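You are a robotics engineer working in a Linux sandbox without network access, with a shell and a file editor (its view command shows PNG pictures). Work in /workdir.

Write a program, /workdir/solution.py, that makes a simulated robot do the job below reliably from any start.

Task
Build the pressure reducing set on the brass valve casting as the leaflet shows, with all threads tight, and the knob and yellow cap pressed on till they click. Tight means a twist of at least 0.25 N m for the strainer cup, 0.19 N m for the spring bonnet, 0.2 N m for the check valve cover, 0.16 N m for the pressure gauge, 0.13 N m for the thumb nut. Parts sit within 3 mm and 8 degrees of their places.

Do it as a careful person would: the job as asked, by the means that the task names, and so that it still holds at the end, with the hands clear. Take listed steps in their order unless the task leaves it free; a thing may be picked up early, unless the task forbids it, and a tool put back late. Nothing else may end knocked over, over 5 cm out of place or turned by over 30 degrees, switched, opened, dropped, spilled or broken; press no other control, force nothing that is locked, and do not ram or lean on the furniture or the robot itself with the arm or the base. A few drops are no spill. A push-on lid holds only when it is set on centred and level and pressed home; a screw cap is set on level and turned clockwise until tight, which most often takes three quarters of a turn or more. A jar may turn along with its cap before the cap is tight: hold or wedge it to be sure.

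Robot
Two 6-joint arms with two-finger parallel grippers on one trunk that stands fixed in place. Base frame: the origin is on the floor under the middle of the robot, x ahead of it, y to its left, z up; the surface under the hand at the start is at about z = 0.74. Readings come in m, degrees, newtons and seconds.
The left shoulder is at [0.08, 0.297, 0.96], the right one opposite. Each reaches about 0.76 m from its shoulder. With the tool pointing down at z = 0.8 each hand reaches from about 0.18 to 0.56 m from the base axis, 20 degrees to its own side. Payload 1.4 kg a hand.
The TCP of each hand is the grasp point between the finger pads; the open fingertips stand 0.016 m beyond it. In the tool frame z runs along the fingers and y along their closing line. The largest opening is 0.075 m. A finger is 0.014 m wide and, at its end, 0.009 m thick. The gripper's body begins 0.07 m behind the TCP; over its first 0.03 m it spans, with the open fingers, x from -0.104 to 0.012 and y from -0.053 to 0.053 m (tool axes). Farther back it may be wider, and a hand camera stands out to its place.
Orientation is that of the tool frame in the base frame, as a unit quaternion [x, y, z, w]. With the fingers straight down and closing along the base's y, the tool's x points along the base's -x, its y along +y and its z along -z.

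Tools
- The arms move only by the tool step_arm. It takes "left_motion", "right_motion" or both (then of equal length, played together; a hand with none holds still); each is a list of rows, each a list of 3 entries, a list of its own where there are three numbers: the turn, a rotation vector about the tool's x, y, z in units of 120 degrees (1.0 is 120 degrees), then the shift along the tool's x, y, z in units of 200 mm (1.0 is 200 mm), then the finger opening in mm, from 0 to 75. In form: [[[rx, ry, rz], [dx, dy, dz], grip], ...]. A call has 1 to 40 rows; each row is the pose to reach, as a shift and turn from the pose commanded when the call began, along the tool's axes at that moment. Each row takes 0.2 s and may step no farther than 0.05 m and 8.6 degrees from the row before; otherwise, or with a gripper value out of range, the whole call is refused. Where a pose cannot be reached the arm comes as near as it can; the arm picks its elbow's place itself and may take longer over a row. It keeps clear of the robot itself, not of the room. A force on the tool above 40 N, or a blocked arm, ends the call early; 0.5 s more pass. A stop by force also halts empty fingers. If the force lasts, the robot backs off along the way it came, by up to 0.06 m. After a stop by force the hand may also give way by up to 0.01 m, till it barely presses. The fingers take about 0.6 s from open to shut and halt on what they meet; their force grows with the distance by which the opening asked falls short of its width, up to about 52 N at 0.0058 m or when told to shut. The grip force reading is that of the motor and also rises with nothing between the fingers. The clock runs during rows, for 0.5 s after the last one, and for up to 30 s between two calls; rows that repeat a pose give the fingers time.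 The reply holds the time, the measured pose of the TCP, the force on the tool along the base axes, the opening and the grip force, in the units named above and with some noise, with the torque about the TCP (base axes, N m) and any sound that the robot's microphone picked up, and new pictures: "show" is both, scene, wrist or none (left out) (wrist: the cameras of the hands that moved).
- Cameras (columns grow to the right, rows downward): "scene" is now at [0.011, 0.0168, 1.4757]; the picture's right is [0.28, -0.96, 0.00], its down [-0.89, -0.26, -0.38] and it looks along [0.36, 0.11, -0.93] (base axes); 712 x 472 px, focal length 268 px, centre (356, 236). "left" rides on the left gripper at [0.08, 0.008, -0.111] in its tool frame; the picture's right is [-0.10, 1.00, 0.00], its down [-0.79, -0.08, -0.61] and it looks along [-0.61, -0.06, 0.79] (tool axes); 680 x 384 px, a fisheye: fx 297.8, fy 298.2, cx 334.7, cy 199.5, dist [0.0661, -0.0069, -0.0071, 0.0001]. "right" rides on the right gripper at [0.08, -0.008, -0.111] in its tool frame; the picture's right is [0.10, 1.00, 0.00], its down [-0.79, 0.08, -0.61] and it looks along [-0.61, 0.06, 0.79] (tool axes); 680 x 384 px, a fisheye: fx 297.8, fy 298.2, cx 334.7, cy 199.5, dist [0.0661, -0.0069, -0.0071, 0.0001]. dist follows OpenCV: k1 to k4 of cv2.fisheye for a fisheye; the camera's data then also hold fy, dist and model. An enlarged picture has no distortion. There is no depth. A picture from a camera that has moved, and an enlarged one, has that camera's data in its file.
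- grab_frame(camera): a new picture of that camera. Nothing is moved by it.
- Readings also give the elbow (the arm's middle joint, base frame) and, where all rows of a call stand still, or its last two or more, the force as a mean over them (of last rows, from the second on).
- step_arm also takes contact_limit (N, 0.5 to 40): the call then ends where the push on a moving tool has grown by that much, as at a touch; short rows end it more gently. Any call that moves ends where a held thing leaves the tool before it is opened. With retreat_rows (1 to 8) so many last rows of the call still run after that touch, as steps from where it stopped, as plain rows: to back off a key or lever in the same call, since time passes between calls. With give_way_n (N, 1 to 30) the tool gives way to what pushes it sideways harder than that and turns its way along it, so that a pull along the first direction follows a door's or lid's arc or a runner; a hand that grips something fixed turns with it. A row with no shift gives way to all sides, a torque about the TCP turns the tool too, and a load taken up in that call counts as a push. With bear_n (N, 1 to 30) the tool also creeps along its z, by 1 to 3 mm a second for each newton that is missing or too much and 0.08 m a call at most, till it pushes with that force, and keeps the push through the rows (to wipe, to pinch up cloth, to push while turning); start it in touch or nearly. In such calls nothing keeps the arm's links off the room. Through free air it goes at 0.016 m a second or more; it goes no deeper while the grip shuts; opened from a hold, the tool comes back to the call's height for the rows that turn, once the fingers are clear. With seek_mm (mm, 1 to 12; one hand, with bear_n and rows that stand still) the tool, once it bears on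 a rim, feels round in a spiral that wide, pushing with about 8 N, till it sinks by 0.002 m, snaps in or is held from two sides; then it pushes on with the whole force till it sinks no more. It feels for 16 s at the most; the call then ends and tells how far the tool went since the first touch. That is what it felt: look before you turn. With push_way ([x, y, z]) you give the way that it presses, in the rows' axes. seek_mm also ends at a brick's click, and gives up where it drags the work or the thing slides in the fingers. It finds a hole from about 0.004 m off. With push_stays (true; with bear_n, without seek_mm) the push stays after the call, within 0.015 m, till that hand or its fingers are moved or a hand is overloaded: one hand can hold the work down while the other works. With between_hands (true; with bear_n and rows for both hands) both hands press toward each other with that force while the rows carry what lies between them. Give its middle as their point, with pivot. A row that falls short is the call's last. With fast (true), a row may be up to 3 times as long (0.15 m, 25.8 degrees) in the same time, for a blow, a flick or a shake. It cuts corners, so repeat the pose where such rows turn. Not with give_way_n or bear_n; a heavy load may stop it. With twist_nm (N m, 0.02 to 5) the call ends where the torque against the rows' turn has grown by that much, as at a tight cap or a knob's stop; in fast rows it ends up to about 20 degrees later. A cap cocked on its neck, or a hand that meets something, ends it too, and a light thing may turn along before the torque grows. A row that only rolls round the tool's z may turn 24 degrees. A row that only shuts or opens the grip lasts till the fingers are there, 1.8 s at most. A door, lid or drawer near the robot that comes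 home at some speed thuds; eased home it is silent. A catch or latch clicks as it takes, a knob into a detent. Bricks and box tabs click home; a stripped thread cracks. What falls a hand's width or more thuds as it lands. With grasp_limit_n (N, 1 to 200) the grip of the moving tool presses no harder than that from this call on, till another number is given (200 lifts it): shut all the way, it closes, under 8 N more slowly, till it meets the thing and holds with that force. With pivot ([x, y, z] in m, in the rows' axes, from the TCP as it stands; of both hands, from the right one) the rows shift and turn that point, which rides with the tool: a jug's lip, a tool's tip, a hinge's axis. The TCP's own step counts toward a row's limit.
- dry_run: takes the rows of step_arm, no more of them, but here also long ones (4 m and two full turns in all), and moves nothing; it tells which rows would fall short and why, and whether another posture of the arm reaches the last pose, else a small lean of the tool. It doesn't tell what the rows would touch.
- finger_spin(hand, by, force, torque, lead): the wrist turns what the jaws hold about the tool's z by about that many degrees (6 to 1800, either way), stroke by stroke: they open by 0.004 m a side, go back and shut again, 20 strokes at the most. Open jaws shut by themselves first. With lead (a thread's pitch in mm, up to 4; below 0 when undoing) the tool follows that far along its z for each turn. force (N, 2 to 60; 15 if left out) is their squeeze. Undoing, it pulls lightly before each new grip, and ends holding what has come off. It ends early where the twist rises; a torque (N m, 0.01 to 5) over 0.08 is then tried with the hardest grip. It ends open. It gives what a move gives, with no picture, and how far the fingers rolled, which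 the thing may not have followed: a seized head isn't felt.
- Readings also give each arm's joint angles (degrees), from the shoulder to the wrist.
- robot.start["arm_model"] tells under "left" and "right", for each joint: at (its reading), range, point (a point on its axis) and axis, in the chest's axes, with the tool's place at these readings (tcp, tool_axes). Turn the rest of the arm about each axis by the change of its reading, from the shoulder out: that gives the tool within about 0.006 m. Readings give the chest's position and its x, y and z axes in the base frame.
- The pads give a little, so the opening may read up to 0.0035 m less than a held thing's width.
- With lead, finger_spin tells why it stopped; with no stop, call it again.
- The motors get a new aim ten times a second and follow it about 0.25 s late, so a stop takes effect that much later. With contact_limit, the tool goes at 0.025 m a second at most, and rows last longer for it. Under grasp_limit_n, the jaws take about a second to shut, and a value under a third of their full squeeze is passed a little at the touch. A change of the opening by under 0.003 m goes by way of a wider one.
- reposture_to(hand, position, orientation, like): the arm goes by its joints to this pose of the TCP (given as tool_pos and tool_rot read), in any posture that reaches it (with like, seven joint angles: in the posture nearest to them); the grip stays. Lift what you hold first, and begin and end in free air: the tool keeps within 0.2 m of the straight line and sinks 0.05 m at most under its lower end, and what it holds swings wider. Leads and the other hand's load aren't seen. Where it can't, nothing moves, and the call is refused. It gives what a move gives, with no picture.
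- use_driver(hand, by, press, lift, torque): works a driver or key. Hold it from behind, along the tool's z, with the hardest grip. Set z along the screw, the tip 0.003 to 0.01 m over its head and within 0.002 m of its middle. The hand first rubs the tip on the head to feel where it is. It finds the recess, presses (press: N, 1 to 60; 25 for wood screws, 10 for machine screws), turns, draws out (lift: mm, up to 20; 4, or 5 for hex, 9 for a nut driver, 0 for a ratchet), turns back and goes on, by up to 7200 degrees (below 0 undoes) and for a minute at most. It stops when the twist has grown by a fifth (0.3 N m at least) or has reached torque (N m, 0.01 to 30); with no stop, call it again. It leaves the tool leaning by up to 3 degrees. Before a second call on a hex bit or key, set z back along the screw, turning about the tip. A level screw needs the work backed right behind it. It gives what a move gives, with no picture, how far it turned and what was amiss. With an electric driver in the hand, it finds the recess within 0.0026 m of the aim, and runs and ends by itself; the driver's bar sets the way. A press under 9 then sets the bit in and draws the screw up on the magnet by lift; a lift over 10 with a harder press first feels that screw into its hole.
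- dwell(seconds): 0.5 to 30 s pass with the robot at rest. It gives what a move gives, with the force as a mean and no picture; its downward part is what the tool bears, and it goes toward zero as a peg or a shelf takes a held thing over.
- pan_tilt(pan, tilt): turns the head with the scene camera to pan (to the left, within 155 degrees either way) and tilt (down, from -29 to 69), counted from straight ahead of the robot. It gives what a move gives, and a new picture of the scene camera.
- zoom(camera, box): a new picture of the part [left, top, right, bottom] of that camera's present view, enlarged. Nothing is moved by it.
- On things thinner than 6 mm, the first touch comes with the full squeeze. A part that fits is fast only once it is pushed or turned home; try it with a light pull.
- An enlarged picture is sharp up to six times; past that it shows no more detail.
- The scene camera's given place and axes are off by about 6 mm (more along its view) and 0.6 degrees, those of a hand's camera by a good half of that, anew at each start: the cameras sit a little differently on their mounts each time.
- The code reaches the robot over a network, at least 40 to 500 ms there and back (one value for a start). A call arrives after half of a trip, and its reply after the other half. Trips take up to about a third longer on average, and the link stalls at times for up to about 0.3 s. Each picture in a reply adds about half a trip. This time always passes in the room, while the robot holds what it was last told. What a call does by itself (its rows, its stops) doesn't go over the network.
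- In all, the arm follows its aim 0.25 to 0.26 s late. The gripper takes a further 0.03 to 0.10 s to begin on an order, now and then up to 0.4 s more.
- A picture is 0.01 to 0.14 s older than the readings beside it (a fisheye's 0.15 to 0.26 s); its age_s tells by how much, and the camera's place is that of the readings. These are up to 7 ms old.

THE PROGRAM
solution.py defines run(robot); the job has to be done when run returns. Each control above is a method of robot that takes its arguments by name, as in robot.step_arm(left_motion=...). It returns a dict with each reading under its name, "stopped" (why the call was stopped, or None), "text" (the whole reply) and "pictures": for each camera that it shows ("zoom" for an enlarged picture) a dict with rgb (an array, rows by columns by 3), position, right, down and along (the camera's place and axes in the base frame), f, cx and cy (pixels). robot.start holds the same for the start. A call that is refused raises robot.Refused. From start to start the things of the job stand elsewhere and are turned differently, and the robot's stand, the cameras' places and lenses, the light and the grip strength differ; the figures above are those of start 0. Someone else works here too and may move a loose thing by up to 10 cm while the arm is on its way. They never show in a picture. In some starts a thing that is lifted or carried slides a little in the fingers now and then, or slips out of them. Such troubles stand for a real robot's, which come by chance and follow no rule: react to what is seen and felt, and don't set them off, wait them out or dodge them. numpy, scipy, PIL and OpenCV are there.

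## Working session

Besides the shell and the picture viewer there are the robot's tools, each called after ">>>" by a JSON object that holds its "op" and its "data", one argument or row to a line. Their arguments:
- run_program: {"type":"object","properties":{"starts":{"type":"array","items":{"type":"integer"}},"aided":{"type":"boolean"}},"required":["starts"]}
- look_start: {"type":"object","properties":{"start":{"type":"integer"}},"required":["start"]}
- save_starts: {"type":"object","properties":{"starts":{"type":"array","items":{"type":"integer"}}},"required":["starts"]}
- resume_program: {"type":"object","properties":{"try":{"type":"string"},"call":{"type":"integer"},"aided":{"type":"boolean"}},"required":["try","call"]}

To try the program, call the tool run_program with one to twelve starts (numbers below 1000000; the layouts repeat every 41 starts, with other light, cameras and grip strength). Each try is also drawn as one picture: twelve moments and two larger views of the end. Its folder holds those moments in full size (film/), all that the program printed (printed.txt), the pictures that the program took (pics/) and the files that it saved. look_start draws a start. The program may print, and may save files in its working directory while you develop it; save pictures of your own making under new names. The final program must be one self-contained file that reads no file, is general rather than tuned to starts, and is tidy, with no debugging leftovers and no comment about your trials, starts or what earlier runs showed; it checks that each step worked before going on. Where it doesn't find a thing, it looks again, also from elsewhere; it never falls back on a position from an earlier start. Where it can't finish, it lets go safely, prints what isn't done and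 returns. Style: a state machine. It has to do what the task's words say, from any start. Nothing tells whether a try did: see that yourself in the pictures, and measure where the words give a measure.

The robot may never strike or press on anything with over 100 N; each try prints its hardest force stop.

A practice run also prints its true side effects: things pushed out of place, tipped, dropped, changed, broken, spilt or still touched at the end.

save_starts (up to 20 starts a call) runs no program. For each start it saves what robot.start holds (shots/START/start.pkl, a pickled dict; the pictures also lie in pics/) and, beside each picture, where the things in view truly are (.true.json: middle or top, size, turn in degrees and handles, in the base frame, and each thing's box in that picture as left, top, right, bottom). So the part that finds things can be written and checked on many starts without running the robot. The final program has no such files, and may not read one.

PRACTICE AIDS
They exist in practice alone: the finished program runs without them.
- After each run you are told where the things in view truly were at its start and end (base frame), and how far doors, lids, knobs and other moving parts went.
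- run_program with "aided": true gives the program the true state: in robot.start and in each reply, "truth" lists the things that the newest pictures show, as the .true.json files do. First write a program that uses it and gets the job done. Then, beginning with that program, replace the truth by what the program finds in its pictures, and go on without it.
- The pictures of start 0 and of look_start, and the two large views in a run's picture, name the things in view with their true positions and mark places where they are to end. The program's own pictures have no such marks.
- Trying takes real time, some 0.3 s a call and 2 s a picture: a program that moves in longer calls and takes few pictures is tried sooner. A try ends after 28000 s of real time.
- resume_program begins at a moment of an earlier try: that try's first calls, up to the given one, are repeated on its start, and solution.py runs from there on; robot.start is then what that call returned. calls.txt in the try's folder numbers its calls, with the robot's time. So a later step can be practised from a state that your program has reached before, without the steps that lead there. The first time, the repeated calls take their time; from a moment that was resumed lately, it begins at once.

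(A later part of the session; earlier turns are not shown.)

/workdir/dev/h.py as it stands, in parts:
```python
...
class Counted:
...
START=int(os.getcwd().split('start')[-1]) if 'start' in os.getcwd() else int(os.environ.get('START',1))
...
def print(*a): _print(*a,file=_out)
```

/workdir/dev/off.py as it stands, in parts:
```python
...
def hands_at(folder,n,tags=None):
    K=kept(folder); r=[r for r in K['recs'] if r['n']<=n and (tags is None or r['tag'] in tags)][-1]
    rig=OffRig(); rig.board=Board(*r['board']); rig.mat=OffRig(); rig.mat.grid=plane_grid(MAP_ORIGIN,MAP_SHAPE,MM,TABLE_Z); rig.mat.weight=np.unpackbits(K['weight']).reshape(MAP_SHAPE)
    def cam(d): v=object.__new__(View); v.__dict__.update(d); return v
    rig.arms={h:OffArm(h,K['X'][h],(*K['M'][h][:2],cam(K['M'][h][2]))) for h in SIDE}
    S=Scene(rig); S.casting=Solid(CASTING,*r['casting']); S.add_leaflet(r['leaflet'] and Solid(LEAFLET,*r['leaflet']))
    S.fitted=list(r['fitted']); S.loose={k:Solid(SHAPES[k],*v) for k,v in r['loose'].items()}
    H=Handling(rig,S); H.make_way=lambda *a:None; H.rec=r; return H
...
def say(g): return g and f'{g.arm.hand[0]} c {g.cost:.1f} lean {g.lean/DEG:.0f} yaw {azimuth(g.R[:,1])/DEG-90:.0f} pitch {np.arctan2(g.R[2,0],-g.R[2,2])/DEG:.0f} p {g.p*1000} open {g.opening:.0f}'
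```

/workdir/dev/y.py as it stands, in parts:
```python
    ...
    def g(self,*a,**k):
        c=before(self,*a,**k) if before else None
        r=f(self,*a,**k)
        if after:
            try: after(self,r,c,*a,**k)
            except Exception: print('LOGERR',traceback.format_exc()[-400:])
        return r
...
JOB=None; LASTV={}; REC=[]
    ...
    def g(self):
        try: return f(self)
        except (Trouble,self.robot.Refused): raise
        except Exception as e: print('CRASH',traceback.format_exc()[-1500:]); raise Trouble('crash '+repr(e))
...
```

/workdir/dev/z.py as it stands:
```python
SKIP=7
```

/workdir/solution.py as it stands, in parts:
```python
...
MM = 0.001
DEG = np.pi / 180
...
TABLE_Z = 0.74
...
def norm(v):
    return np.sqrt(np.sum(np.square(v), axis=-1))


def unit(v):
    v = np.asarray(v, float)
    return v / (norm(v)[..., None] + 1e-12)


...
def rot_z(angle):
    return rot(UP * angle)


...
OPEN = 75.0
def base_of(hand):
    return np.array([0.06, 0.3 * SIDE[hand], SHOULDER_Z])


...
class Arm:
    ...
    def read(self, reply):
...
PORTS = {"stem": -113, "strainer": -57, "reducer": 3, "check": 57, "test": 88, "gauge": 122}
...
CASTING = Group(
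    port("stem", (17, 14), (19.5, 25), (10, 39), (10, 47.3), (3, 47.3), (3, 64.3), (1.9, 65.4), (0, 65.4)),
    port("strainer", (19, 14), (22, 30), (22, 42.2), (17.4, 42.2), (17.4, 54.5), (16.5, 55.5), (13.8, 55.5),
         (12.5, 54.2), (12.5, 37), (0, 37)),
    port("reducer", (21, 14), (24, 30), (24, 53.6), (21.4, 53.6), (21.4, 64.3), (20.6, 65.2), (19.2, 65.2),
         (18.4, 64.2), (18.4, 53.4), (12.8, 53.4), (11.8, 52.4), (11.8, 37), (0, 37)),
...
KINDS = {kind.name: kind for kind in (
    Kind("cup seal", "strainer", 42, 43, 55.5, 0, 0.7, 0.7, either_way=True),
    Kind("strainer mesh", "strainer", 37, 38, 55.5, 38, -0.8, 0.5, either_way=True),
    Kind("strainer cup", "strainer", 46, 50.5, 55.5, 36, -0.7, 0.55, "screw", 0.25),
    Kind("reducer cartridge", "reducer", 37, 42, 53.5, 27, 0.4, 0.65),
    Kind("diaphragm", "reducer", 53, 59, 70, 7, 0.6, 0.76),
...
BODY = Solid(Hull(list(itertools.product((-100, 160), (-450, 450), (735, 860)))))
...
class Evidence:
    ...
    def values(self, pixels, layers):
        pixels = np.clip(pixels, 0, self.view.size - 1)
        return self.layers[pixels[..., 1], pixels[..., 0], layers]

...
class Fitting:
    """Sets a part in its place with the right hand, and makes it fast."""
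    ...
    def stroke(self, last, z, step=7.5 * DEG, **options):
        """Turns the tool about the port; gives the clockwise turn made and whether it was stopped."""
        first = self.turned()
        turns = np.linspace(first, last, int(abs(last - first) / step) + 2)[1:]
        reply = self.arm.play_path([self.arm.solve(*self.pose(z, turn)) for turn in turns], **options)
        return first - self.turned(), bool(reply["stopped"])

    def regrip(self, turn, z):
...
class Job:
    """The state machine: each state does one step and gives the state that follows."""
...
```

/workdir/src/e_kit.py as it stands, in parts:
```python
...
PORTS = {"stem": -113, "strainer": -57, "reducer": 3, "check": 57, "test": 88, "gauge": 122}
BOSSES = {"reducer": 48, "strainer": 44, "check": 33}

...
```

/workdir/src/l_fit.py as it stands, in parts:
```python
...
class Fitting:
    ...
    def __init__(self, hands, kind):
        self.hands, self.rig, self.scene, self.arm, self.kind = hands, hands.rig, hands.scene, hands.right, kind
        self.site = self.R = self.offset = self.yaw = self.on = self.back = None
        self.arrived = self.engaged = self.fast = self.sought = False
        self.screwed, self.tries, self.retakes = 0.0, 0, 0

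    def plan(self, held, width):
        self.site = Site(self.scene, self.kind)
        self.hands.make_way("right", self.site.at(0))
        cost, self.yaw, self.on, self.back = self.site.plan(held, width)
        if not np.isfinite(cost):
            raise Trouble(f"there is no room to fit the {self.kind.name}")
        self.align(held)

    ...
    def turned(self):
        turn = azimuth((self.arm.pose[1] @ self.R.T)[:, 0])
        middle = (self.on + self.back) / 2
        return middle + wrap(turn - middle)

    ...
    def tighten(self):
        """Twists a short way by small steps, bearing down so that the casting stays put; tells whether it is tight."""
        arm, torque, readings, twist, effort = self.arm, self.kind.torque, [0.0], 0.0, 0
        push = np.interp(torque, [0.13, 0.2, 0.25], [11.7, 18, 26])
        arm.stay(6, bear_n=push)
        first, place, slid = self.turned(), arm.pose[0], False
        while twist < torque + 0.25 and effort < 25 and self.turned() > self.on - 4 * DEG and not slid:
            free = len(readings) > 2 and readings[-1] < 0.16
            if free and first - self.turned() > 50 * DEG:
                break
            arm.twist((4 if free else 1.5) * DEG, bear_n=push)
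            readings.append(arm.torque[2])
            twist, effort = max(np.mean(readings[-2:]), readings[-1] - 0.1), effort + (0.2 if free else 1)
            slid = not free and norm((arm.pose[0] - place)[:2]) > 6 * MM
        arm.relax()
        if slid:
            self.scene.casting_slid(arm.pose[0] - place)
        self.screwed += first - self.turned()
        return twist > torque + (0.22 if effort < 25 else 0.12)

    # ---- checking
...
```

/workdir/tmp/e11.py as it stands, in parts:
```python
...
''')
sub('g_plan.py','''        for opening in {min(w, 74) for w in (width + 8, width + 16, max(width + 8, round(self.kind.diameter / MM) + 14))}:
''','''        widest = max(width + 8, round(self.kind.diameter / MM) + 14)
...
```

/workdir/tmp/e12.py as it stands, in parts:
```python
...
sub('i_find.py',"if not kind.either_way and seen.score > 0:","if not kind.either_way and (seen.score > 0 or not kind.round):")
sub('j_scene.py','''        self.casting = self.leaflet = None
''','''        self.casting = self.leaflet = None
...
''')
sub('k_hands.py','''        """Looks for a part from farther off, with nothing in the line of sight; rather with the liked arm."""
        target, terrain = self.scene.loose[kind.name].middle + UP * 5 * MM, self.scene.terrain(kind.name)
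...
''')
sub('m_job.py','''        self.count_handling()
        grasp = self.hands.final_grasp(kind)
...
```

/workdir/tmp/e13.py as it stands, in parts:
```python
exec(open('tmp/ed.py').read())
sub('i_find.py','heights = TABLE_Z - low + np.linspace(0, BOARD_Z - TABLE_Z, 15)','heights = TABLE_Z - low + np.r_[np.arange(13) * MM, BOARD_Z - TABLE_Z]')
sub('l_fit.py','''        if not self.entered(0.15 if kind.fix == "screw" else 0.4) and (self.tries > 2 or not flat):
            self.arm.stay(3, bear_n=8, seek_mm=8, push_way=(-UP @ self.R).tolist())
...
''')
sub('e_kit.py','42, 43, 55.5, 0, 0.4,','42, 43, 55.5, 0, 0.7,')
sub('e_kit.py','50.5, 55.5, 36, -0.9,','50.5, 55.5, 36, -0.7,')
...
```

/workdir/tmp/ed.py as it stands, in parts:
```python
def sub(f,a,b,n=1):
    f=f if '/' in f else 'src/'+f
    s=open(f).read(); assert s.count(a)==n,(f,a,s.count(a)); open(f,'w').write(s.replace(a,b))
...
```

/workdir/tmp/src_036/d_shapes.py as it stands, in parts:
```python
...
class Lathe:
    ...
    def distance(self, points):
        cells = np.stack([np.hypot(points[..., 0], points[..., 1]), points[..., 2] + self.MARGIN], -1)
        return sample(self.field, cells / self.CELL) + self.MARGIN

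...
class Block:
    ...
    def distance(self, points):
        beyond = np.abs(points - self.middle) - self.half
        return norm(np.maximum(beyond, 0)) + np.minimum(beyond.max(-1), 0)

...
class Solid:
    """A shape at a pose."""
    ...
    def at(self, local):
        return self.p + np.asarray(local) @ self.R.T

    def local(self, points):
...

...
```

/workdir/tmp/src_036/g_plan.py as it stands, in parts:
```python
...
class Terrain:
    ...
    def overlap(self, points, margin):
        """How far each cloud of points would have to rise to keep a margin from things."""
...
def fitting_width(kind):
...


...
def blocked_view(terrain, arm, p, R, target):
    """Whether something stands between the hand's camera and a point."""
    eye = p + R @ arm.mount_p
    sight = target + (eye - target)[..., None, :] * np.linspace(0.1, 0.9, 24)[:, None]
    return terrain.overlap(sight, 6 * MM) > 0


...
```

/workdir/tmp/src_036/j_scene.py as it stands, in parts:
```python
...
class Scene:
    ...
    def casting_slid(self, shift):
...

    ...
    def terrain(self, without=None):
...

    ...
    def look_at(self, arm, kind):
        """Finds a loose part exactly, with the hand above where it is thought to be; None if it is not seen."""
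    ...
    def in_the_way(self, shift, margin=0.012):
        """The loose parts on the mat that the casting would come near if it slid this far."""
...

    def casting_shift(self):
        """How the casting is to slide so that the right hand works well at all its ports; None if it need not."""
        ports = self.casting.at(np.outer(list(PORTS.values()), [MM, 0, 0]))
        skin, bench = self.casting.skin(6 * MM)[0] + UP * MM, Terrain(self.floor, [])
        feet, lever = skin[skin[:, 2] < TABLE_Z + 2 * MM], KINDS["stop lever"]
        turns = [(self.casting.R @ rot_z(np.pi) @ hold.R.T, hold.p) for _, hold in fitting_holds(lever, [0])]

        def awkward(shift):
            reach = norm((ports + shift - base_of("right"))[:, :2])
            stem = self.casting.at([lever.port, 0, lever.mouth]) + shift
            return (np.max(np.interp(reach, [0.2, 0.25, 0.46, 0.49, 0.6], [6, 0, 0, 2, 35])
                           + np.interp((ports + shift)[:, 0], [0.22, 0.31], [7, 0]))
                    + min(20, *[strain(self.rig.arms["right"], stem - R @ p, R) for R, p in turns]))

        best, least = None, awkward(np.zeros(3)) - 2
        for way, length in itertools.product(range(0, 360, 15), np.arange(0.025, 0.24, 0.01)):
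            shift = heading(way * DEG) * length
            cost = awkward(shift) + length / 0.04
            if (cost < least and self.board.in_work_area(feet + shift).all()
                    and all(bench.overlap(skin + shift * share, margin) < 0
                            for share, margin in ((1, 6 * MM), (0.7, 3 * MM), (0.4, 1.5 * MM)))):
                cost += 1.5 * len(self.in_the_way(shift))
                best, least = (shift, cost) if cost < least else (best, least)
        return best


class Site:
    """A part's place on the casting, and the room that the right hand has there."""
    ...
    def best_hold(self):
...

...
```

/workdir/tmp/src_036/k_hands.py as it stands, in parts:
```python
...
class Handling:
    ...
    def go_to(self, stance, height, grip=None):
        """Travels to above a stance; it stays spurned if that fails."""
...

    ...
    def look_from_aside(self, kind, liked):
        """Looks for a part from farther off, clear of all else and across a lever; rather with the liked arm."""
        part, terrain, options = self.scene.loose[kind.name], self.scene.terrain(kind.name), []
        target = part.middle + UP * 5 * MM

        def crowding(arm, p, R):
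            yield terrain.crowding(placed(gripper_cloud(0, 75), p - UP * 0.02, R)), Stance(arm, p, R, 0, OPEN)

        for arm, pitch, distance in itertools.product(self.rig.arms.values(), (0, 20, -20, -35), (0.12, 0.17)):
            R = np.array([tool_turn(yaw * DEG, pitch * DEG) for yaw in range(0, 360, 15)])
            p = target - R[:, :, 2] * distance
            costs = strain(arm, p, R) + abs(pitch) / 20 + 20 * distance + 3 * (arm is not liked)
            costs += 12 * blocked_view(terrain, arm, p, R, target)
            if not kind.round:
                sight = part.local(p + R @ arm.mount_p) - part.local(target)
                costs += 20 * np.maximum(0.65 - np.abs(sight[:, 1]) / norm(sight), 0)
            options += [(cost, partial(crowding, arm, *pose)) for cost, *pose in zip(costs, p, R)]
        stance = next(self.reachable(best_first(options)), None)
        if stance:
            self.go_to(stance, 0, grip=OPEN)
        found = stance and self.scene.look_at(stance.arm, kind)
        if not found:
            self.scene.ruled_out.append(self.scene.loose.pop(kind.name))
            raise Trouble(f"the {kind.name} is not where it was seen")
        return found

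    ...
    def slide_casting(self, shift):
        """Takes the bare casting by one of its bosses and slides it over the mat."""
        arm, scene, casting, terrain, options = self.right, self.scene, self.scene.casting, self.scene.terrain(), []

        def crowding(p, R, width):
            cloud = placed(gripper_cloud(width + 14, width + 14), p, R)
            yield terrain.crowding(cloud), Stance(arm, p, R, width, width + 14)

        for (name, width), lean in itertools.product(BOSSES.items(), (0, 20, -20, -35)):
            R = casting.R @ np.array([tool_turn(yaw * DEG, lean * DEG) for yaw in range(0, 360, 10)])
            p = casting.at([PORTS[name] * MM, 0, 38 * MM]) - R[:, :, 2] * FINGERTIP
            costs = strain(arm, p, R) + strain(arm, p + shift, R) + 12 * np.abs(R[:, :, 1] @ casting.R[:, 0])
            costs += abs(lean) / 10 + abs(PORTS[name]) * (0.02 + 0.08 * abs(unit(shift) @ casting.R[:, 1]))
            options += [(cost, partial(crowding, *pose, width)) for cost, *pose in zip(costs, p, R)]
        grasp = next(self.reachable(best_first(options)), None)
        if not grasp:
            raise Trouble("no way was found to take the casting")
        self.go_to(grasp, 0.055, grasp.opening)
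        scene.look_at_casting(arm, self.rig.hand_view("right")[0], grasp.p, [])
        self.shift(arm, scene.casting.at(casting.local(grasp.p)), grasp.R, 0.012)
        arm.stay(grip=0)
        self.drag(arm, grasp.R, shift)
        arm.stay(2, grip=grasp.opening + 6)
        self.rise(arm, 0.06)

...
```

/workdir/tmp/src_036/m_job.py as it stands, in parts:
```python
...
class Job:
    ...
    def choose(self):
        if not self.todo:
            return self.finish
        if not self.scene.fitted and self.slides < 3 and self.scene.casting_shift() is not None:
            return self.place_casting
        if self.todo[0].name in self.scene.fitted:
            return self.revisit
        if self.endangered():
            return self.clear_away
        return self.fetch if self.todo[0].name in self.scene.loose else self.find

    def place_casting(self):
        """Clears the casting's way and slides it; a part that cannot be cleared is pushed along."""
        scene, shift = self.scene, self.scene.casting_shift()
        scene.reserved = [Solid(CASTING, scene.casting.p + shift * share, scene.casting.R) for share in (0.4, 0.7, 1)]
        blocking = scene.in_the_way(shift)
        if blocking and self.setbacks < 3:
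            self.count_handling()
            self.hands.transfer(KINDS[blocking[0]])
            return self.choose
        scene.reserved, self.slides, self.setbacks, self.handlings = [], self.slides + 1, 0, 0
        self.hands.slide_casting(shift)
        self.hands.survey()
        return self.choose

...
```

```bash
cd /workdir && sed -n 39,48p runs/035_start55/OUT.txt | cut -c1-1100; sed -n 38,47p runs/035_start59/OUT.txt | cut -c1-1100; tail -8 dev/z.py dev/y.py; echo; for f in runs/035_start*/OUT.txt runs/033_start*/OUT.txt; do grep -A25 "== strainer cup" $f | grep -A1 "fasten" | cut -c1-330 | head -2; done
```

```text
    yaw -10 span -120 120 d 351
    held [0.69, 0.54, 0.39] d [-0.99  0.49 -0.  ] axis [ 0.51 -0.34]
    port mat 1 [0.51] moved [ 0.07 -0.09] 0.0
    enter True L[-0.7 -0.6 97.9] S[-0.8  0.4 64. ] L[ 0.4  0.1 59.8] S[ 0.9  0.  51.7] E[ 2.1  0.6 48.8] start 50 n 259
    fasten True 119 240 239 240 172 [ 10 9 7 3 5 9 6 8 9 8 12 8 12 12 ]False 1059 [ 5 2 4 6 11 15 25 28 28 30 34 39 40 40 38 44 39 36 41 48 42 37 37 24 27 ]False 1105 [ -6 15 25 27 24 28 29 30 31 32 37 ]False 1120 [ -14 5 26 32 30 28 24 32 29 40 41 ]False 1133 [ -12 8 33 33 34 35 36 37 45 ]False 1143 [ -1 11 37 47 38 44 40 48 42 ]False 1153 [ 3 10 42 41 42 45 48 50 47 ]True 1163 [ -1.9 -10.   41.4] F 2
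    port mat 1 f0.00 [0.03, 0.04, 0.06, 0.02, 0.03, 0.06] moved [0. 0.] 0.0
!! check the casting is not where it was seen t 615 n 396 None
Setback in check: the casting is not where it was seen
SURVEY t 636 missing [] casting [ 430.16 -385.7 ] 26 sh 0.49 tilted {'check valve cover': 105} mem 361
    yaw -15 span -125 120 d 337
    yaw 30 span -125 120 d 395
    held [0.72, 0.53, 0.4] d [-0.92 -0.49 -0.  ] axis [0.49 0.22]
    port mat 1 [0.55] moved [-0.76  0.07] 0.1
    enter True L[-0.   0.4 99.2] S[-0.4  0.3 65.2] L[ 0.4  0.2 57.8] S[ 1.1  0.5 50.8]  start 50 n 245
    fasten True 125 245 245 244 151 [ 9 8 11 9 8 9 6 8 7 10 7 8 12 9 7 ]False 1064 [ 9 12 14 16 15 25 16 26 31 37 34 0 38 43 1 46 21 ]False 1100 [ 28 33 38 33 30 40 45 38 43 49 ]False 1111 [ 31 25 28 38 39 37 49 50 52 ]True 1120 [ 8.4 -0.7 44.7] F 4
    port mat 1 f0.00 [0.13, 0.11, 0.14, 0.12, 0.13, 0.13] moved [ 0. -0.] 0.0
!! check the casting is not where it was seen t 462 n 338 None
Setback in check: the casting is not where it was seen
SURVEY t 481 missing [] casting [ 391.96 -151.35] -119 sh 0.52 tilted {'slip ring': 37} mem 354
    yaw 30 span -120 120 d 411

    fasten True 124 240 239 239 167 [ 6 8 7 9 8 8 8 10 8 3 9 12 5 6 ]False 1061 [ 8 9 9 12 17 20 17 20 24 25 33 34 38 36 46 47 51 51 ]True 1091 [ 2.2 -4.  45.4] F 2
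    port mat 1 f0.46 [0.35, 0.5, 0.29, 0.27, 0.44, 0.47] moved [ 0.97 -1.24] -1.2
    fasten False 124 245 245 244 152 [ 1 6 8 5 6 3 10 9 9 6 7 11 7 8 ]False 1060 [ 6 8 10 16 14 18 20 25 30 40 35 35 26 33 22 16 20 31 15 13 8 14 11 13 11 9 11 9 4 5 6 5 10 4 9 5 7 0 2 0 1 0 2 -4 -1 2 1 11 8 4 -4 ]False 1106 [ 0.8  0.7 44.8] F -0
!! fit the strainer cup slipped out of the fingers t 602 n 386 None
    fasten True 124 250 250 250 135 [ 7 15 7 9 5 8 12 12 13 12 8 11 6 10 ]False 1060 [ 6 7 7 18 11 18 24 25 28 28 36 38 40 42 53 63 ]True 1087 [ 1.5  1.9 46.2] F 2
    port mat 1 [0.47] moved [0.67 0.98] -1.4
    fasten True 120 239 239 240 172 [ 9 8 10 11 9 11 8 11 7 13 8 9 4 6 ]False 1061 [ 13 10 11 17 14 21 15 28 31 38 42 43 49 53 ]True 1088 [ 1.6 -4.4 46.7] F 1
    port mat 1 [0.48] moved [-0.09 -0.65] -1.1
    fasten True 119 240 239 240 172 [ 10 9 7 3 5 9 6 8 9 8 12 8 12 12 ]False 1059 [ 5 2 4 6 11 15 25 28 28 30 34 39 40 40 38 44 39 36 41 48 42 37 37 24 27 ]False 1105 [ -6 15 25 27 24 28 29 30 31 32 37 ]False 1120 [ -14 5 26 32 30 28 24 32 29 40 41 ]False 1133 [ -12 8 33 33 34 35 36 37 45 ]False 1143 [ -1 11 37 47 38 44 40 48 42
    port mat 1 f0.00 [0.03, 0.04, 0.06, 0.02, 0.03, 0.06] moved [0. 0.] 0.0
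    fasten True 124 240 240 240 166 [ 4 10 11 8 10 8 6 8 9 7 8 3 6 5 ]False 1059 [ 9 4 2 15 12 18 21 23 30 34 34 30 32 35 32 26 33 27 24 25 24 16 18 15 21 19 6 10 10 17 11 12 6 6 ]False 1084 [ -3 32 44 43 43 49 49 53 ]True 1092 [ 1.4 -4.  44.6] F 1
    port mat 1 f0.09 [0.22, 0.29, 0.27, 0.23, 0.44, 0.41, 0.31, 0.3, 0.38, 0.45] moved [ 3.34 -3.91] -2.1
    fasten True 124 244 245 245 152 [ 9 10 12 15 11 13 16 16 12 7 19 16 8 14 12 15 17 10 ]False 1064 [ 7 12 10 18 22 20 21 24 28 31 34 41 42 45 46 51 47 43 46 45 38 37 35 45 34 ]False 1101 [ 29 48 53 ]True 1102 [ 1.8 -1.8 45.3] F 4
    port mat 1 f0.57 [0.19, 0.51, 0.29, 0.36, 0.45, 0.42] moved [0.18 1.87] -11.5
    fasten True 125 245 245 244 151 [ 9 8 11 9 8 9 6 8 7 10 7 8 12 9 7 ]False 1064 [ 9 12 14 16 15 25 16 26 31 37 34 0 38 43 1 46 21 ]False 1100 [ 28 33 38 33 30 40 45 38 43 49 ]False 1111 [ 31 25 28 38 39 37 49 50 52 ]True 1120 [ 8.4 -0.7 44.7] F 4
    port mat 1 f0.00 [0.13, 0.11, 0.14, 0.12, 0.13, 0.13] moved [ 0. -0.] 0.0
    fasten True 119 239 239 240 173 [ 8 11 7 8 10 6 6 8 11 10 10 10 12 10 ]False 1059 [ 8 7 5 8 9 17 19 20 22 25 31 32 35 40 42 33 34 26 18 25 34 40 43 43 45 40 43 38 42 ]True 1108 [ 1.8 -4.8 41.6] F 2
    port mat 1 f0.60 [0.25, 0.45, 0.31, 0.32, 0.39, 0.4] moved [1.8  0.03] -4.6
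    fasten True 178 239 240 240 112 [ 13 15 12 11 8 14 12 9 10 10 16 10 12 14 12 ]False 1062 [ 11 10 11 13 20 17 18 23 25 24 27 33 40 39 49 53 ]True 1089 [ 4.1 -0.  43.9] F 2
    port mat 1 f0.55 [0.41, 0.41, 0.24, 0.26, 0.37, 0.34] moved [1.34 0.75] -1.0
    fasten True 125 245 244 245 151 [ 8 11 12 13 8 9 11 12 10 12 11 4 11 9 ]False 1061 [ 11 13 9 14 19 19 22 25 34 35 41 46 46 56 ]True 1085 [ 0.7  3.7 45.2] F -0
    port mat 1 [0.47] moved [0.33 0.22] -0.5
    fasten True 125 244 244 244 152 [ 8 8 12 11 11 9 5 10 11 10 9 8 9 10 ]False 1061 [ 7 8 3 11 12 16 21 22 27 29 34 35 41 42 50 56 ]True 1091 [ 2.4  3.2 45. ] F 2
    port mat 1 [0.46] moved [1.29 0.58] -1.4
    fasten True 119 239 240 240 171 [ 15 10 8 5 11 8 11 14 12 10 7 14 10 7 ]False 1060 [ 9 7 6 11 19 13 19 19 26 32 30 37 35 42 46 47 56 ]True 1090 [ 3.7 -2.6 42.9] F 2
    port mat 1 [0.54] moved [0.63 0.5 ] -0.4
    fasten True 124 245 245 245 150 [ 14 9 13 10 8 12 12 12 10 9 5 8 14 7 ]False 1060 [ 7 9 13 12 21 19 20 21 26 30 36 41 47 48 55 ]True 1087 [ 3.4  1.4 45.5] F 1
    port mat 1 [0.47] moved [1.59 0.1 ] -0.5
    fasten True 125 244 245 245 151 [ 8 10 8 6 7 10 9 11 8 7 10 8 2 6 ]False 1060 [ 4 5 9 7 15 25 22 23 29 31 39 46 47 56 ]True 1087 [ 0.5  5.1 45.2] F 2
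    port mat 1 f0.56 [0.27, 0.47, 0.29, 0.32, 0.39, 0.39] moved [0.52 1.52] -2.8
    fasten True 124 240 240 240 166 [ 9 7 6 8 9 4 8 8 8 7 6 9 6 10 4 ]False 1063 [ 3 7 18 11 15 23 27 31 33 40 42 45 46 54 ]True 1086 [ 2.3 -2.9 44. ] F 2
    port mat 1 [0.55] moved [0.14 0.28] -0.9
    fasten True 120 240 240 240 171 [ 7 7 6 6 8 9 6 6 10 7 6 10 7 9 7 ]False 1063 [ 6 5 8 6 13 8 19 22 24 30 31 34 42 43 44 54 60 ]True 1097 [ 2.9 -0.8 44.2] F 4
    port mat 1 f0.66 [0.29, 0.51, 0.28, 0.34, 0.46, 0.44] moved [0.24 1.99] -4.6
    fasten True 124 239 240 239 167 [ 5 7 3 11 6 6 4 4 6 4 8 9 10 8 ]False 1060 [ 9 5 9 13 23 24 22 24 26 11 22 11 12 5 10 6 7 6 8 6 6 12 10 4 6 12 1 9 3 3 7 3 4 1 6 -2 -4 -1 ]False 1086 [ 4 31 29 29 39 36 38 45 48 50 55 ]True 1098 [ 7.1  2.3 45.2] F 2
    port mat 1 f0.67 [0.2, 0.5, 0.27, 0.32, 0.41, 0.4] moved [2.49 4.92] -6.8
    fasten True 170 240 240 240 120 [ 4 4 6 6 7 2 7 5 7 3 4 3 5 5 ]False 1060 [ 2 6 6 6 11 21 23 30 29 37 41 46 50 52 ]True 1087 [ 4.3 -2.5 43.3] F 2
    port mat 1 [0.59] moved [ 1.3  -0.43] -0.3
    fasten True 119 240 240 240 171 [ 9 10 8 7 10 9 6 5 6 6 5 7 7 7 9 ]False 1063 [ 7 7 9 15 20 19 25 28 34 35 38 43 52 46 55 ]True 1089 [ 1.4 -3.1 43.7] F 2
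    port mat 1 [0.54] moved [-0.59  0.02] -0.0
    fasten True 125 245 245 245 151 [ 12 6 10 8 6 12 10 5 9 11 11 8 6 8 ]False 1060 [ 8 3 7 5 15 21 19 25 28 36 41 39 45 55 ]True 1089 [ 2.7  3.7 45. ] F 1
    port mat 1 f0.54 [0.3, 0.49, 0.32, 0.32, 0.41, 0.42] moved [1.25 1.22] -2.0
    fasten True 100 205 205 205 205 91 [ 14 11 11 13 16 14 11 13 16 11 10 12 11 13 13 ]False 1059 [ 7 12 11 10 14 18 22 27 27 37 38 39 39 46 49 46 41 46 55 ]True 1094 [ 3.2 -0.8 42.9] F 2
    port mat 1 [0.5] moved [ 1.   -0.15] 0.0
    fasten True 124 245 244 245 151 [ 8 11 15 8 9 4 6 8 9 8 4 7 8 5 ]False 1060 [ 7 5 14 12 17 17 23 20 22 28 28 34 37 34 40 50 52 ]True 1090 [ 0.4  2.2 45. ] F 2
    port mat 1 f0.59 [0.33, 0.52, 0.29, 0.32, 0.41, 0.4] moved [-0.04 -1.08] -1.1
    fasten True 125 240 240 240 165 [ 11 7 9 13 13 11 10 7 7 7 9 9 7 6 ]False 1059 [ 0 2 6 5 14 9 5 14 13 11 11 13 6 -3 -2 -3 -2 -5 -8 -12 -10 -8 -10 -9 -10 -11 -10 -14 -6 -7 ]False 1086 [ 17 24 28 28 30 31 34 39 46 43 51 48 53 ]True 1101 [ 9.8  2.  45.6] F 2
    port mat 1 f0.61 [0.22, 0.49, 0.29, 0.37, 0.43, 0.43] moved [2.25 5.11] -8.0tail: option used in invalid context -- 8
```

```bash
cd /workdir && python3 - <<'E'
exec(open('tmp/ed.py').read())
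sub('g_plan.py','''    return terrain.overlap(sight, 6 * MM) > 0
''','''    return (terrain.overlap(sight, 6 * MM) > 0) | (BODY.distance(sight).min(-1) < 16 * MM)
''')
sub('k_hands.py','''            self.go_to(stance, 0, grip=OPEN)
        found = stance and self.scene.look_at(stance.arm, kind)
        if not found:
''','''            self.go_to(stance, 0, grip=OPEN)
        found = stance and self.scene.look_at(stance.arm, kind)
        if not found:
            self.spurned += [stance] if stance else []
''')
sub('k_hands.py','Takes the bare casting by one of its bosses and slides it over the mat.','Takes the casting by one of its bosses and slides it over the mat.')
sub('j_scene.py','''        """How the casting is to slide so that the right hand works well at all its ports; None if it need not."""
        ports = self.casting.at(np.outer(list(PORTS.values()), [MM, 0, 0]))
''','''        """How the casting is to slide so that the right hand works well at its open ports; None if it need not."""
        ports = self.casting.at([[kind.port, 0, 0] for name, kind in KINDS.items() if name not in self.fitted])
''')
sub('j_scene.py','def casting_shift(self):','def casting_shift(self, gain):')
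sub('j_scene.py','''        best, least = None, awkward(np.zeros(3)) - 2
        for way, length in itertools.product(range(0, 360, 15), np.arange(0.025, 0.24, 0.01)):
''','''        best, least = None, awkward(np.zeros(3)) - gain
        for way, length in itertools.product(range(0, 360, 15), np.arange(0.025, min(0.04 * least, 0.24), 0.01)):
''')
sub('m_job.py','''        if not self.scene.fitted and self.slides < 3 and self.scene.casting_shift() is not None:
            return self.place_casting
        if self.todo[0].name in self.scene.fitted:
            return self.revisit
''','''        if self.todo[0].name in self.scene.fitted:
            return self.revisit
        if self.wanted_shift() is not None:
            return self.place_casting
''')
sub('m_job.py','''    def place_casting(self):
        """Clears the casting's way and slides it; a part that cannot be cleared is pushed along."""
        scene, shift = self.scene, self.scene.casting_shift()
''','''    def wanted_shift(self):
        """The casting may stand badly from the start, or have turned along with a thread; setbacks lower the bar."""
        if self.slides < (7 if self.scene.fitted else 3):
            return self.scene.casting_shift(2 if self.setbacks < 2 else 0.5)
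        return None

    def place_casting(self):
        """Clears the casting's way and slides it; a part that cannot be cleared is pushed along."""
        scene, shift = self.scene, self.wanted_shift()
''')
sub('l_fit.py','self.screwed, self.tries, self.retakes = 0.0, 0, 0','self.screwed, self.tries, self.retakes, self.slips = 0.0, 0, 0, 0')
sub('l_fit.py','''            self.scene.casting_slid(arm.pose[0] - place)
        self.screwed += first - self.turned()
        return twist > torque + (0.22 if effort < 25 else 0.12)''','''            self.scene.casting_slid(arm.pose[0] - place)
            self.slips += 1
        self.screwed += first - self.turned()
        return twist > torque + (0.22 if effort < 25 and self.slips < 3 else 0.12)''')
E
python3 build.py && python3 dev/lint.py solution.py; tail -n 8 dev/z.py; tail -n 4 dev/y.py; head -5 dev/calls.py; grep -n "def distance" -A12 src/d_shapes.py | head -60
cat > tmp/t1.py <<'E'
exec(open('/workdir/dev/off.py').read())
import time
for folder,n,pose,fit in (('031_start25',300,(0.502,-0.199,44),3),('031_start25',300,(0.502,-0.199,44),13),('027_start11',300,(0.479,-0.314,-18),3),('027_start11',300,(0.479,-0.314,-18),13)):
    H=hands_at(folder,n); S=H.scene; S.fitted=list(KINDS)[:fit]; S.loose={k:v for k,v in S.loose.items() if k not in S.fitted}
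    S.casting=Solid(CASTING,np.array([pose[0],pose[1],TABLE_Z]),rot_z(pose[2]*DEG))
    t=time.time(); sh=S.casting_shift(2); print(folder,fit,'shift',sh,f'{time.time()-t:.1f}s','reach',[round(norm((S.casting.at([v*MM,0,0])-base_of('right'))[:2]),3) for v in PORTS.values()], 'way',sh is not None and S.in_the_way(sh))
    def costs():
        return [round(float(Site(S,k).plan(Site(S,k).best_hold(),fitting_width(k))[0]),1) for k in list(KINDS.values())[max(fit,8):]]
    print(' before',costs())
    if sh is None: continue
    class Stop(Exception): pass
    def go(g,*a): print(' grasp',say(g),S.casting.local(g.p)*1000); raise Stop
    H.go_to=go
    try: H.slide_casting(sh)
    except Stop: pass
    except Trouble as e: print(e)
    S.casting_slid(sh); print(' after',costs(), S.casting_shift(2))
E
python3 tmp/t1.py 2>&1 | tail -30
```

```text
undefined set()
unused [] []
unread attrs set()
long []
SKIP=7
SKIP,STOP_AT,STASH=5,None,False
def run(robot):
    global JOB
    robot=Counted(robot); JOB=Job(robot); robot.rig=JOB.rig; JOB.run(); print(f'END t {robot.t:.0f} cpu {time.process_time():.0f}')
exec(open('/workdir/dev/dl.py').read())
def calls(folder):
    out=[]
    with open(f'/workdir/runs/{folder}/CALLS.pkl','rb') as f:
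        while True:
36:    def distance(self, points):
37-        cells = np.stack([np.hypot(points[..., 0], points[..., 1]), points[..., 2] + self.MARGIN], -1)
38-        return sample(self.field, cells / self.CELL) + self.MARGIN
39-
40-    @staticmethod
41-    def swept(corner, angles):
42-        r, h, angles = np.broadcast_arrays(corner[..., 0], corner[..., 1], angles)
43-        return np.stack([r * np.cos(angles), r * np.sin(angles), h], -1)
44-
45-    def edges(self, eye, spacing):
46-        points, tangents = [], []
47-        for k in self.faces:
48-            a, b, normal = self.starts[k], self.ends[k], self.normals[k]
--
86:    def distance(self, points):
87-        beyond = np.abs(points - self.middle) - self.half
88-        return norm(np.maximum(beyond, 0)) + np.minimum(beyond.max(-1), 0)
89-
90-    def steps(self, axis, spacing):
91-        count = max(1, int(2 * self.half[axis] / spacing))
92-        return ((np.arange(count) + 0.5) / count * 2 - 1)[:, None] * self.half[axis] * np.eye(3)[axis]
93-
94-    def edges(self, eye, spacing):
95-        points, tangents = [], []
96-        for axis, *signs in itertools.product(range(3), (-1, 1), (-1, 1)):
97-            corner = np.insert(signs, axis, 0)
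98-            if np.any(corner * (eye - self.middle) > self.half):
--
126:    def distance(self, points):
127-        return np.max(points @ self.planes[:, :3].T + self.planes[:, 3], -1)
128-
129-
130-class Group:
131-    """Shapes joined rigidly; each piece is a shape, or a shape with its place and turn."""
132-
133-    def __init__(self, *pieces):
134-        self.pieces = [Solid(*piece) if isinstance(piece, tuple) else Solid(piece) for piece in pieces]
135-
136:    def distance(self, points):
137-        return np.min([piece.distance(points) for piece in self.pieces], 0)
138-
139-    def edges(self, eye, spacing):
140-        return tuple(map(np.concatenate, zip(*[piece.all_edges(eye, spacing) for piece in self.pieces])))
141-
142-    def skin(self, spacing):
143-        return tuple(map(np.concatenate, zip(*[piece.skin(spacing) for piece in self.pieces])))
144-
145-
146-@lru_cache(maxsize=None)
147-def skin_of(shape, spacing):
148-    points, normals, colours = shape.skin(spacing)
--
199:    def distance(self, points):
200-        return self.shape.distance(self.local(points))
201-
202-    def all_edges(self, eye, spacing):
203-        points, tangents = self.shape.edges(self.local(eye), spacing)
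204-        return self.at(points), tangents @ self.R.T
205-
206-    def skin(self, spacing):
031_start25 3 shift [-0.1  -0.03  0.  ] 0.5s reach [np.float64(0.361), np.float64(0.406), np.float64(0.456), np.float64(0.503), np.float64(0.531), np.float64(0.561)] way []
 before [2.0, 1.1, 5.2, 1.7, 12.6, inf, inf, 2.9, 5.0]
 grasp r c 3.2 lean 0 yaw 44 pitch 0 p [ 504.16 -196.92  794.5 ] open 62 [ 3.  -0.  54.5]
 after [1.2, 0.0, 0.2, 0.1, 2.7, 0.9, 1.9, 3.0, 4.6] None
031_start25 13 shift [-0.1  -0.03  0.  ] 0.2s reach [np.float64(0.361), np.float64(0.406), np.float64(0.456), np.float64(0.503), np.float64(0.531), np.float64(0.561)] way []
 before [inf, inf, 2.9, 5.0]
 grasp r c 8.2 lean 0 yaw 44 pitch -20 p [ 456.94 -242.52  793.5 ] open 58 [-62.64  -0.    53.5 ]
 after [0.9, 1.9, 3.0, 4.6] None
027_start11 3 shift [-0.06 -0.02  0.  ] 0.2s reach [np.float64(0.312), np.float64(0.365), np.float64(0.422), np.float64(0.474), np.float64(0.504), np.float64(0.538)] way []
 before [1.5, 0.4, 3.8, 1.2, 8.3, inf, inf, 2.8, 5.5]
 grasp r c 6.3 lean 0 yaw -18 pitch 0 p [ 424.79 -296.39  794.5 ] open 58 [-57.   -0.   54.5]
 after [1.2, 0.1, 0.1, 0.1, 2.3, 1.0, 5.2, 2.7, 5.5] None
027_start11 13 shift [-0.06 -0.02  0.  ] 0.2s reach [np.float64(0.312), np.float64(0.365), np.float64(0.422), np.float64(0.474), np.float64(0.504), np.float64(0.538)] way []
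 before [inf, inf, 2.8, 5.5]
 grasp r c 8.3 lean 0 yaw -18 pitch -20 p [ 419.42 -294.64  793.5 ] open 58 [-62.64  -0.    53.5 ]
 after [1.0, 5.2, 2.7, 5.5] None
```

```bash
cd /workdir && python3 - <<'E'
exec(open('tmp/ed.py').read())
sub('e_kit.py','BOSSES = {"reducer": 48, "strainer": 44, "check": 33}','BOSSES = {"reducer": 48, "strainer": 44, "check": 33, "gauge": 21}')
sub('k_hands.py','Takes the casting by one of its bosses and slides it over the mat.','Takes the casting by one of its bosses, rather a bare one, and slides it over the mat.')
sub('k_hands.py','''            costs += abs(lean) / 10 + abs(PORTS[name]) * (0.02 + 0.08 * abs(unit(shift) @ casting.R[:, 1]))
''','''            costs += abs(lean) / 10 + abs(PORTS[name]) * (0.02 + 0.08 * abs(unit(shift) @ casting.R[:, 1]))
            costs += 10 * any(KINDS[part].port == PORTS[name] * MM for part in scene.fitted)
''')
E
python3 build.py && python3 dev/lint.py solution.py && python3 tmp/t1.py 2>&1 | grep grasp
cat > dev/t_slide.py <<'E'

_screw=Fitting.screw
def screw(F):
    r=_screw(F)
    if r and F.kind.name=='strainer cup':
        want={66:62,206:100}.get(START,0)*DEG; z=F.kind.seat
        if F.turned()-F.on<want: F.regrip(F.back,z)
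        print('SPIN',F.stroke(max(F.on,F.turned()-want),z)[0]/DEG)
    return r
Fitting.screw=screw
def run(robot):
    global JOB
    robot=Counted(robot); J=JOB=Job(robot); robot.rig=JOB.rig
    if START==125:
        J.todo=[KINDS['spring plate']]
        def fit(self): print('PICKED FOR FIT'); return self.finish
        Job.fit=fit
    else: J.todo=[KINDS['strainer cup'],KINDS['test point cap']]
    J.endangered=lambda:[]
    J.run(); print(f'END t {robot.t:.0f} cpu {time.process_time():.0f}')
E
python3 build.py dev/h.py dev/y.py dev/t_slide.py
```

```text
undefined set()
unused [] []
unread attrs set()
long []
 grasp r c 3.2 lean 0 yaw 44 pitch 0 p [ 504.16 -196.92  794.5 ] open 62 [ 3.  -0.  54.5]
 grasp r c 18.2 lean 0 yaw 44 pitch -20 p [ 456.94 -242.52  793.5 ] open 58 [-62.64  -0.    53.5 ]
 grasp r c 7.2 lean 0 yaw -38 pitch 0 p [ 481.85 -314.93  794.5 ] open 62 [ 3.   0.  54.5]
 grasp r c 18.3 lean 0 yaw -18 pitch -20 p [ 419.42 -294.64  793.5 ] open 58 [-62.64  -0.    53.5 ]
```

>>> {"op": "run_program", "data": {
  "starts": [66,206,125],
  "aided": true
}}

```text
start 66: the program ran to its end; ended at 467 s after 303 calls; force stops 0; side effects: none; picture: runs/037_start66/film.png
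truly, at the start (base frame, m): valve casting middle [0.447, -0.144, 0.773], turned 106.0 degrees; strainer mesh middle [0.552, 0.37, 0.794], turned -90.0 degrees; cup seal middle [0.414, 0.37, 0.766], turned -90.0 degrees; reducer cartridge middle [0.575, 0.074, 0.771], turned 89.0 degrees; diaphragm middle [0.414, 0.3, 0.771], turned -90.0 degrees; slip ring middle [0.506, 0.274, 0.759], turned 131.0 degrees; coil spring middle [0.346, 0.361, 0.774], turned 165.0 degrees; spring plate middle [0.634, 0.396, 0.749], turned -34.0 degrees; check valve middle [0.332, 0.013, 0.758], turned 69.0 degrees; fibre washer middle [0.414, 0.16, 0.766], turned -90.0 degrees; stop lever middle [0.35, 0.274, 0.766], turned -90.0 degrees; strainer cup middle [0.557, 0.2, 0.785], turned 117.0 degrees; spring bonnet middle [0.5, 0.464, 0.777], turned -10.0 degrees; setting knob middle [0.486, 0.116, 0.763], turned -27.0 degrees; check valve cover middle [0.289, 0.271, 0.753], turned -162.0 degrees; test point cap middle [0.302, 0.168, 0.748], turned 90.0 degrees
truly, at the end (base frame, m): valve casting middle [0.408, -0.197, 0.773], turned 48.0 degrees; strainer mesh middle [0.552, 0.37, 0.794], turned -90.0 degrees; cup seal middle [0.414, 0.37, 0.766], turned -90.0 degrees; reducer cartridge middle [0.575, 0.074, 0.771], turned 89.0 degrees; diaphragm middle [0.414, 0.3, 0.771], turned -90.0 degrees; slip ring middle [0.506, 0.274, 0.759], turned 131.0 degrees; coil spring middle [0.346, 0.361, 0.774], turned 165.0 degrees; spring plate middle [0.634, 0.396, 0.749], turned -34.0 degrees; check valve middle [0.332, 0.013, 0.758], turned 69.0 degrees; fibre washer middle [0.414, 0.16, 0.766], turned -90.0 degrees; stop lever middle [0.35, 0.274, 0.766], turned -90.0 degrees;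 strainer cup middle [0.368, -0.24, 0.816], turned 89.0 degrees; spring bonnet middle [0.5, 0.464, 0.777], turned -10.0 degrees; setting knob middle [0.486, 0.116, 0.763], turned -27.0 degrees; check valve cover middle [0.289, 0.271, 0.753], turned -162.0 degrees; test point cap middle [0.467, -0.133, 0.793], turned -55.0 degrees

start 206: the program ran to its end; ended at 594 s after 384 calls; force stops 0; side effects: none; picture: runs/037_start206/film.png
truly, at the start (base frame, m): valve casting middle [0.465, -0.198, 0.773], turned 86.0 degrees; strainer mesh middle [0.552, 0.32, 0.794], turned -90.0 degrees; cup seal middle [0.414, 0.32, 0.766], turned -90.0 degrees; reducer cartridge middle [0.48, 0.389, 0.757], turned 52.0 degrees; diaphragm middle [0.414, 0.25, 0.771], turned -90.0 degrees; slip ring middle [0.372, 0.4, 0.745], turned -157.0 degrees; coil spring middle [0.339, 0.325, 0.774], turned -102.0 degrees; spring plate middle [0.363, 0.013, 0.763], turned -54.0 degrees; check valve middle [0.387, 0.182, 0.772], turned -28.0 degrees; fibre washer middle [0.414, 0.11, 0.766], turned -90.0 degrees; stop lever middle [0.35, 0.224, 0.766], turned -90.0 degrees; strainer cup middle [0.541, 0.098, 0.785], turned 9.0 degrees; spring bonnet middle [0.58, 0.261, 0.791], turned 46.0 degrees; setting knob middle [0.538, 0.394, 0.749], turned 76.0 degrees; check valve cover middle [0.352, -0.162, 0.753], turned 94.0 degrees; test point cap middle [0.3, 0.236, 0.748], turned 105.0 degrees
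truly, at the end (base frame, m): valve casting middle [0.423, -0.364, 0.773], turned -1.0 degrees; strainer mesh middle [0.552, 0.32, 0.794], turned -90.0 degrees; cup seal middle [0.414, 0.32, 0.766], turned -90.0 degrees; reducer cartridge middle [0.48, 0.389, 0.757], turned 52.0 degrees; diaphragm middle [0.414, 0.25, 0.771], turned -90.0 degrees; slip ring middle [0.372, 0.4, 0.745], turned -157.0 degrees; coil spring middle [0.339, 0.325, 0.774], turned -102.0 degrees; spring plate middle [0.363, 0.013, 0.763], turned -54.0 degrees; check valve middle [0.387, 0.182, 0.772], turned -28.0 degrees; fibre washer middle [0.414, 0.11, 0.766], turned -90.0 degrees; stop lever middle [0.35, 0.224, 0.766], turned -90.0 degrees; strainer cup middle [0.365, -0.363, 0.816], turned 107.0 degrees; spring bonnet middle [0.58, 0.261, 0.791], turned 46.0 degrees; setting knob middle [0.538, 0.394, 0.749], turned 76.0 degrees; check valve cover middle [0.352, -0.162, 0.753], turned 94.0 degrees; test point cap middle [0.511, -0.365, 0.793], turned 5.0 degrees

start 125: the program ran to its end; ended at 129 s after 92 calls; force stops 0; side effects: none; picture: runs/037_start125/film.png
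truly, at the start (base frame, m): valve casting middle [0.342, -0.32, 0.773], turned -90.0 degrees; strainer mesh middle [0.452, 0.22, 0.794], turned -90.0 degrees; cup seal middle [0.314, 0.22, 0.766], turned -90.0 degrees; reducer cartridge middle [0.357, 0.156, 0.771], turned 92.0 degrees; diaphragm middle [0.314, 0.15, 0.771], turned -90.0 degrees; slip ring middle [0.413, -0.079, 0.759], turned -107.0 degrees; coil spring middle [0.468, -0.195, 0.76], turned 34.0 degrees; spring plate middle [0.194, 0.18, 0.749], turned -71.0 degrees; check valve middle [0.402, -0.199, 0.758], turned -178.0 degrees; fibre washer middle [0.314, 0.01, 0.766], turned -90.0 degrees; stop lever middle [0.25, 0.124, 0.766], turned -90.0 degrees; strainer cup middle [0.517, 0.186, 0.771], turned -40.0 degrees; spring bonnet middle [0.399, 0.094, 0.791], turned -109.0 degrees; setting knob middle [0.245, -0.148, 0.749], turned -142.0 degrees; check valve cover middle [0.223, -0.268, 0.753], turned 47.0 degrees; test point cap middle [0.279, -0.221, 0.748], turned 123.0 degrees
truly, at the end (base frame, m): valve casting middle [0.342, -0.32, 0.773], turned -90.0 degrees; strainer mesh middle [0.452, 0.22, 0.794], turned -90.0 degrees; cup seal middle [0.314, 0.22, 0.766], turned -90.0 degrees; reducer cartridge middle [0.357, 0.156, 0.771], turned 92.0 degrees; diaphragm middle [0.314, 0.15, 0.771], turned -90.0 degrees; slip ring middle [0.413, -0.079, 0.759], turned -107.0 degrees; coil spring middle [0.468, -0.195, 0.76], turned 34.0 degrees; spring plate middle [0.447, -0.371, 0.749], turned -56.0 degrees; check valve middle [0.402, -0.199, 0.758], turned -178.0 degrees; fibre washer middle [0.314, 0.01, 0.766], turned -90.0 degrees; stop lever middle [0.25, 0.124, 0.766], turned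 -90.0 degrees; strainer cup middle [0.517, 0.186, 0.771], turned -40.0 degrees; spring bonnet middle [0.399, 0.094, 0.791], turned -109.0 degrees; setting knob middle [0.245, -0.148, 0.749], turned -142.0 degrees; check valve cover middle [0.223, -0.268, 0.753], turned 47.0 degrees; test point cap middle [0.279, -0.221, 0.748], turned 123.0 degrees
```

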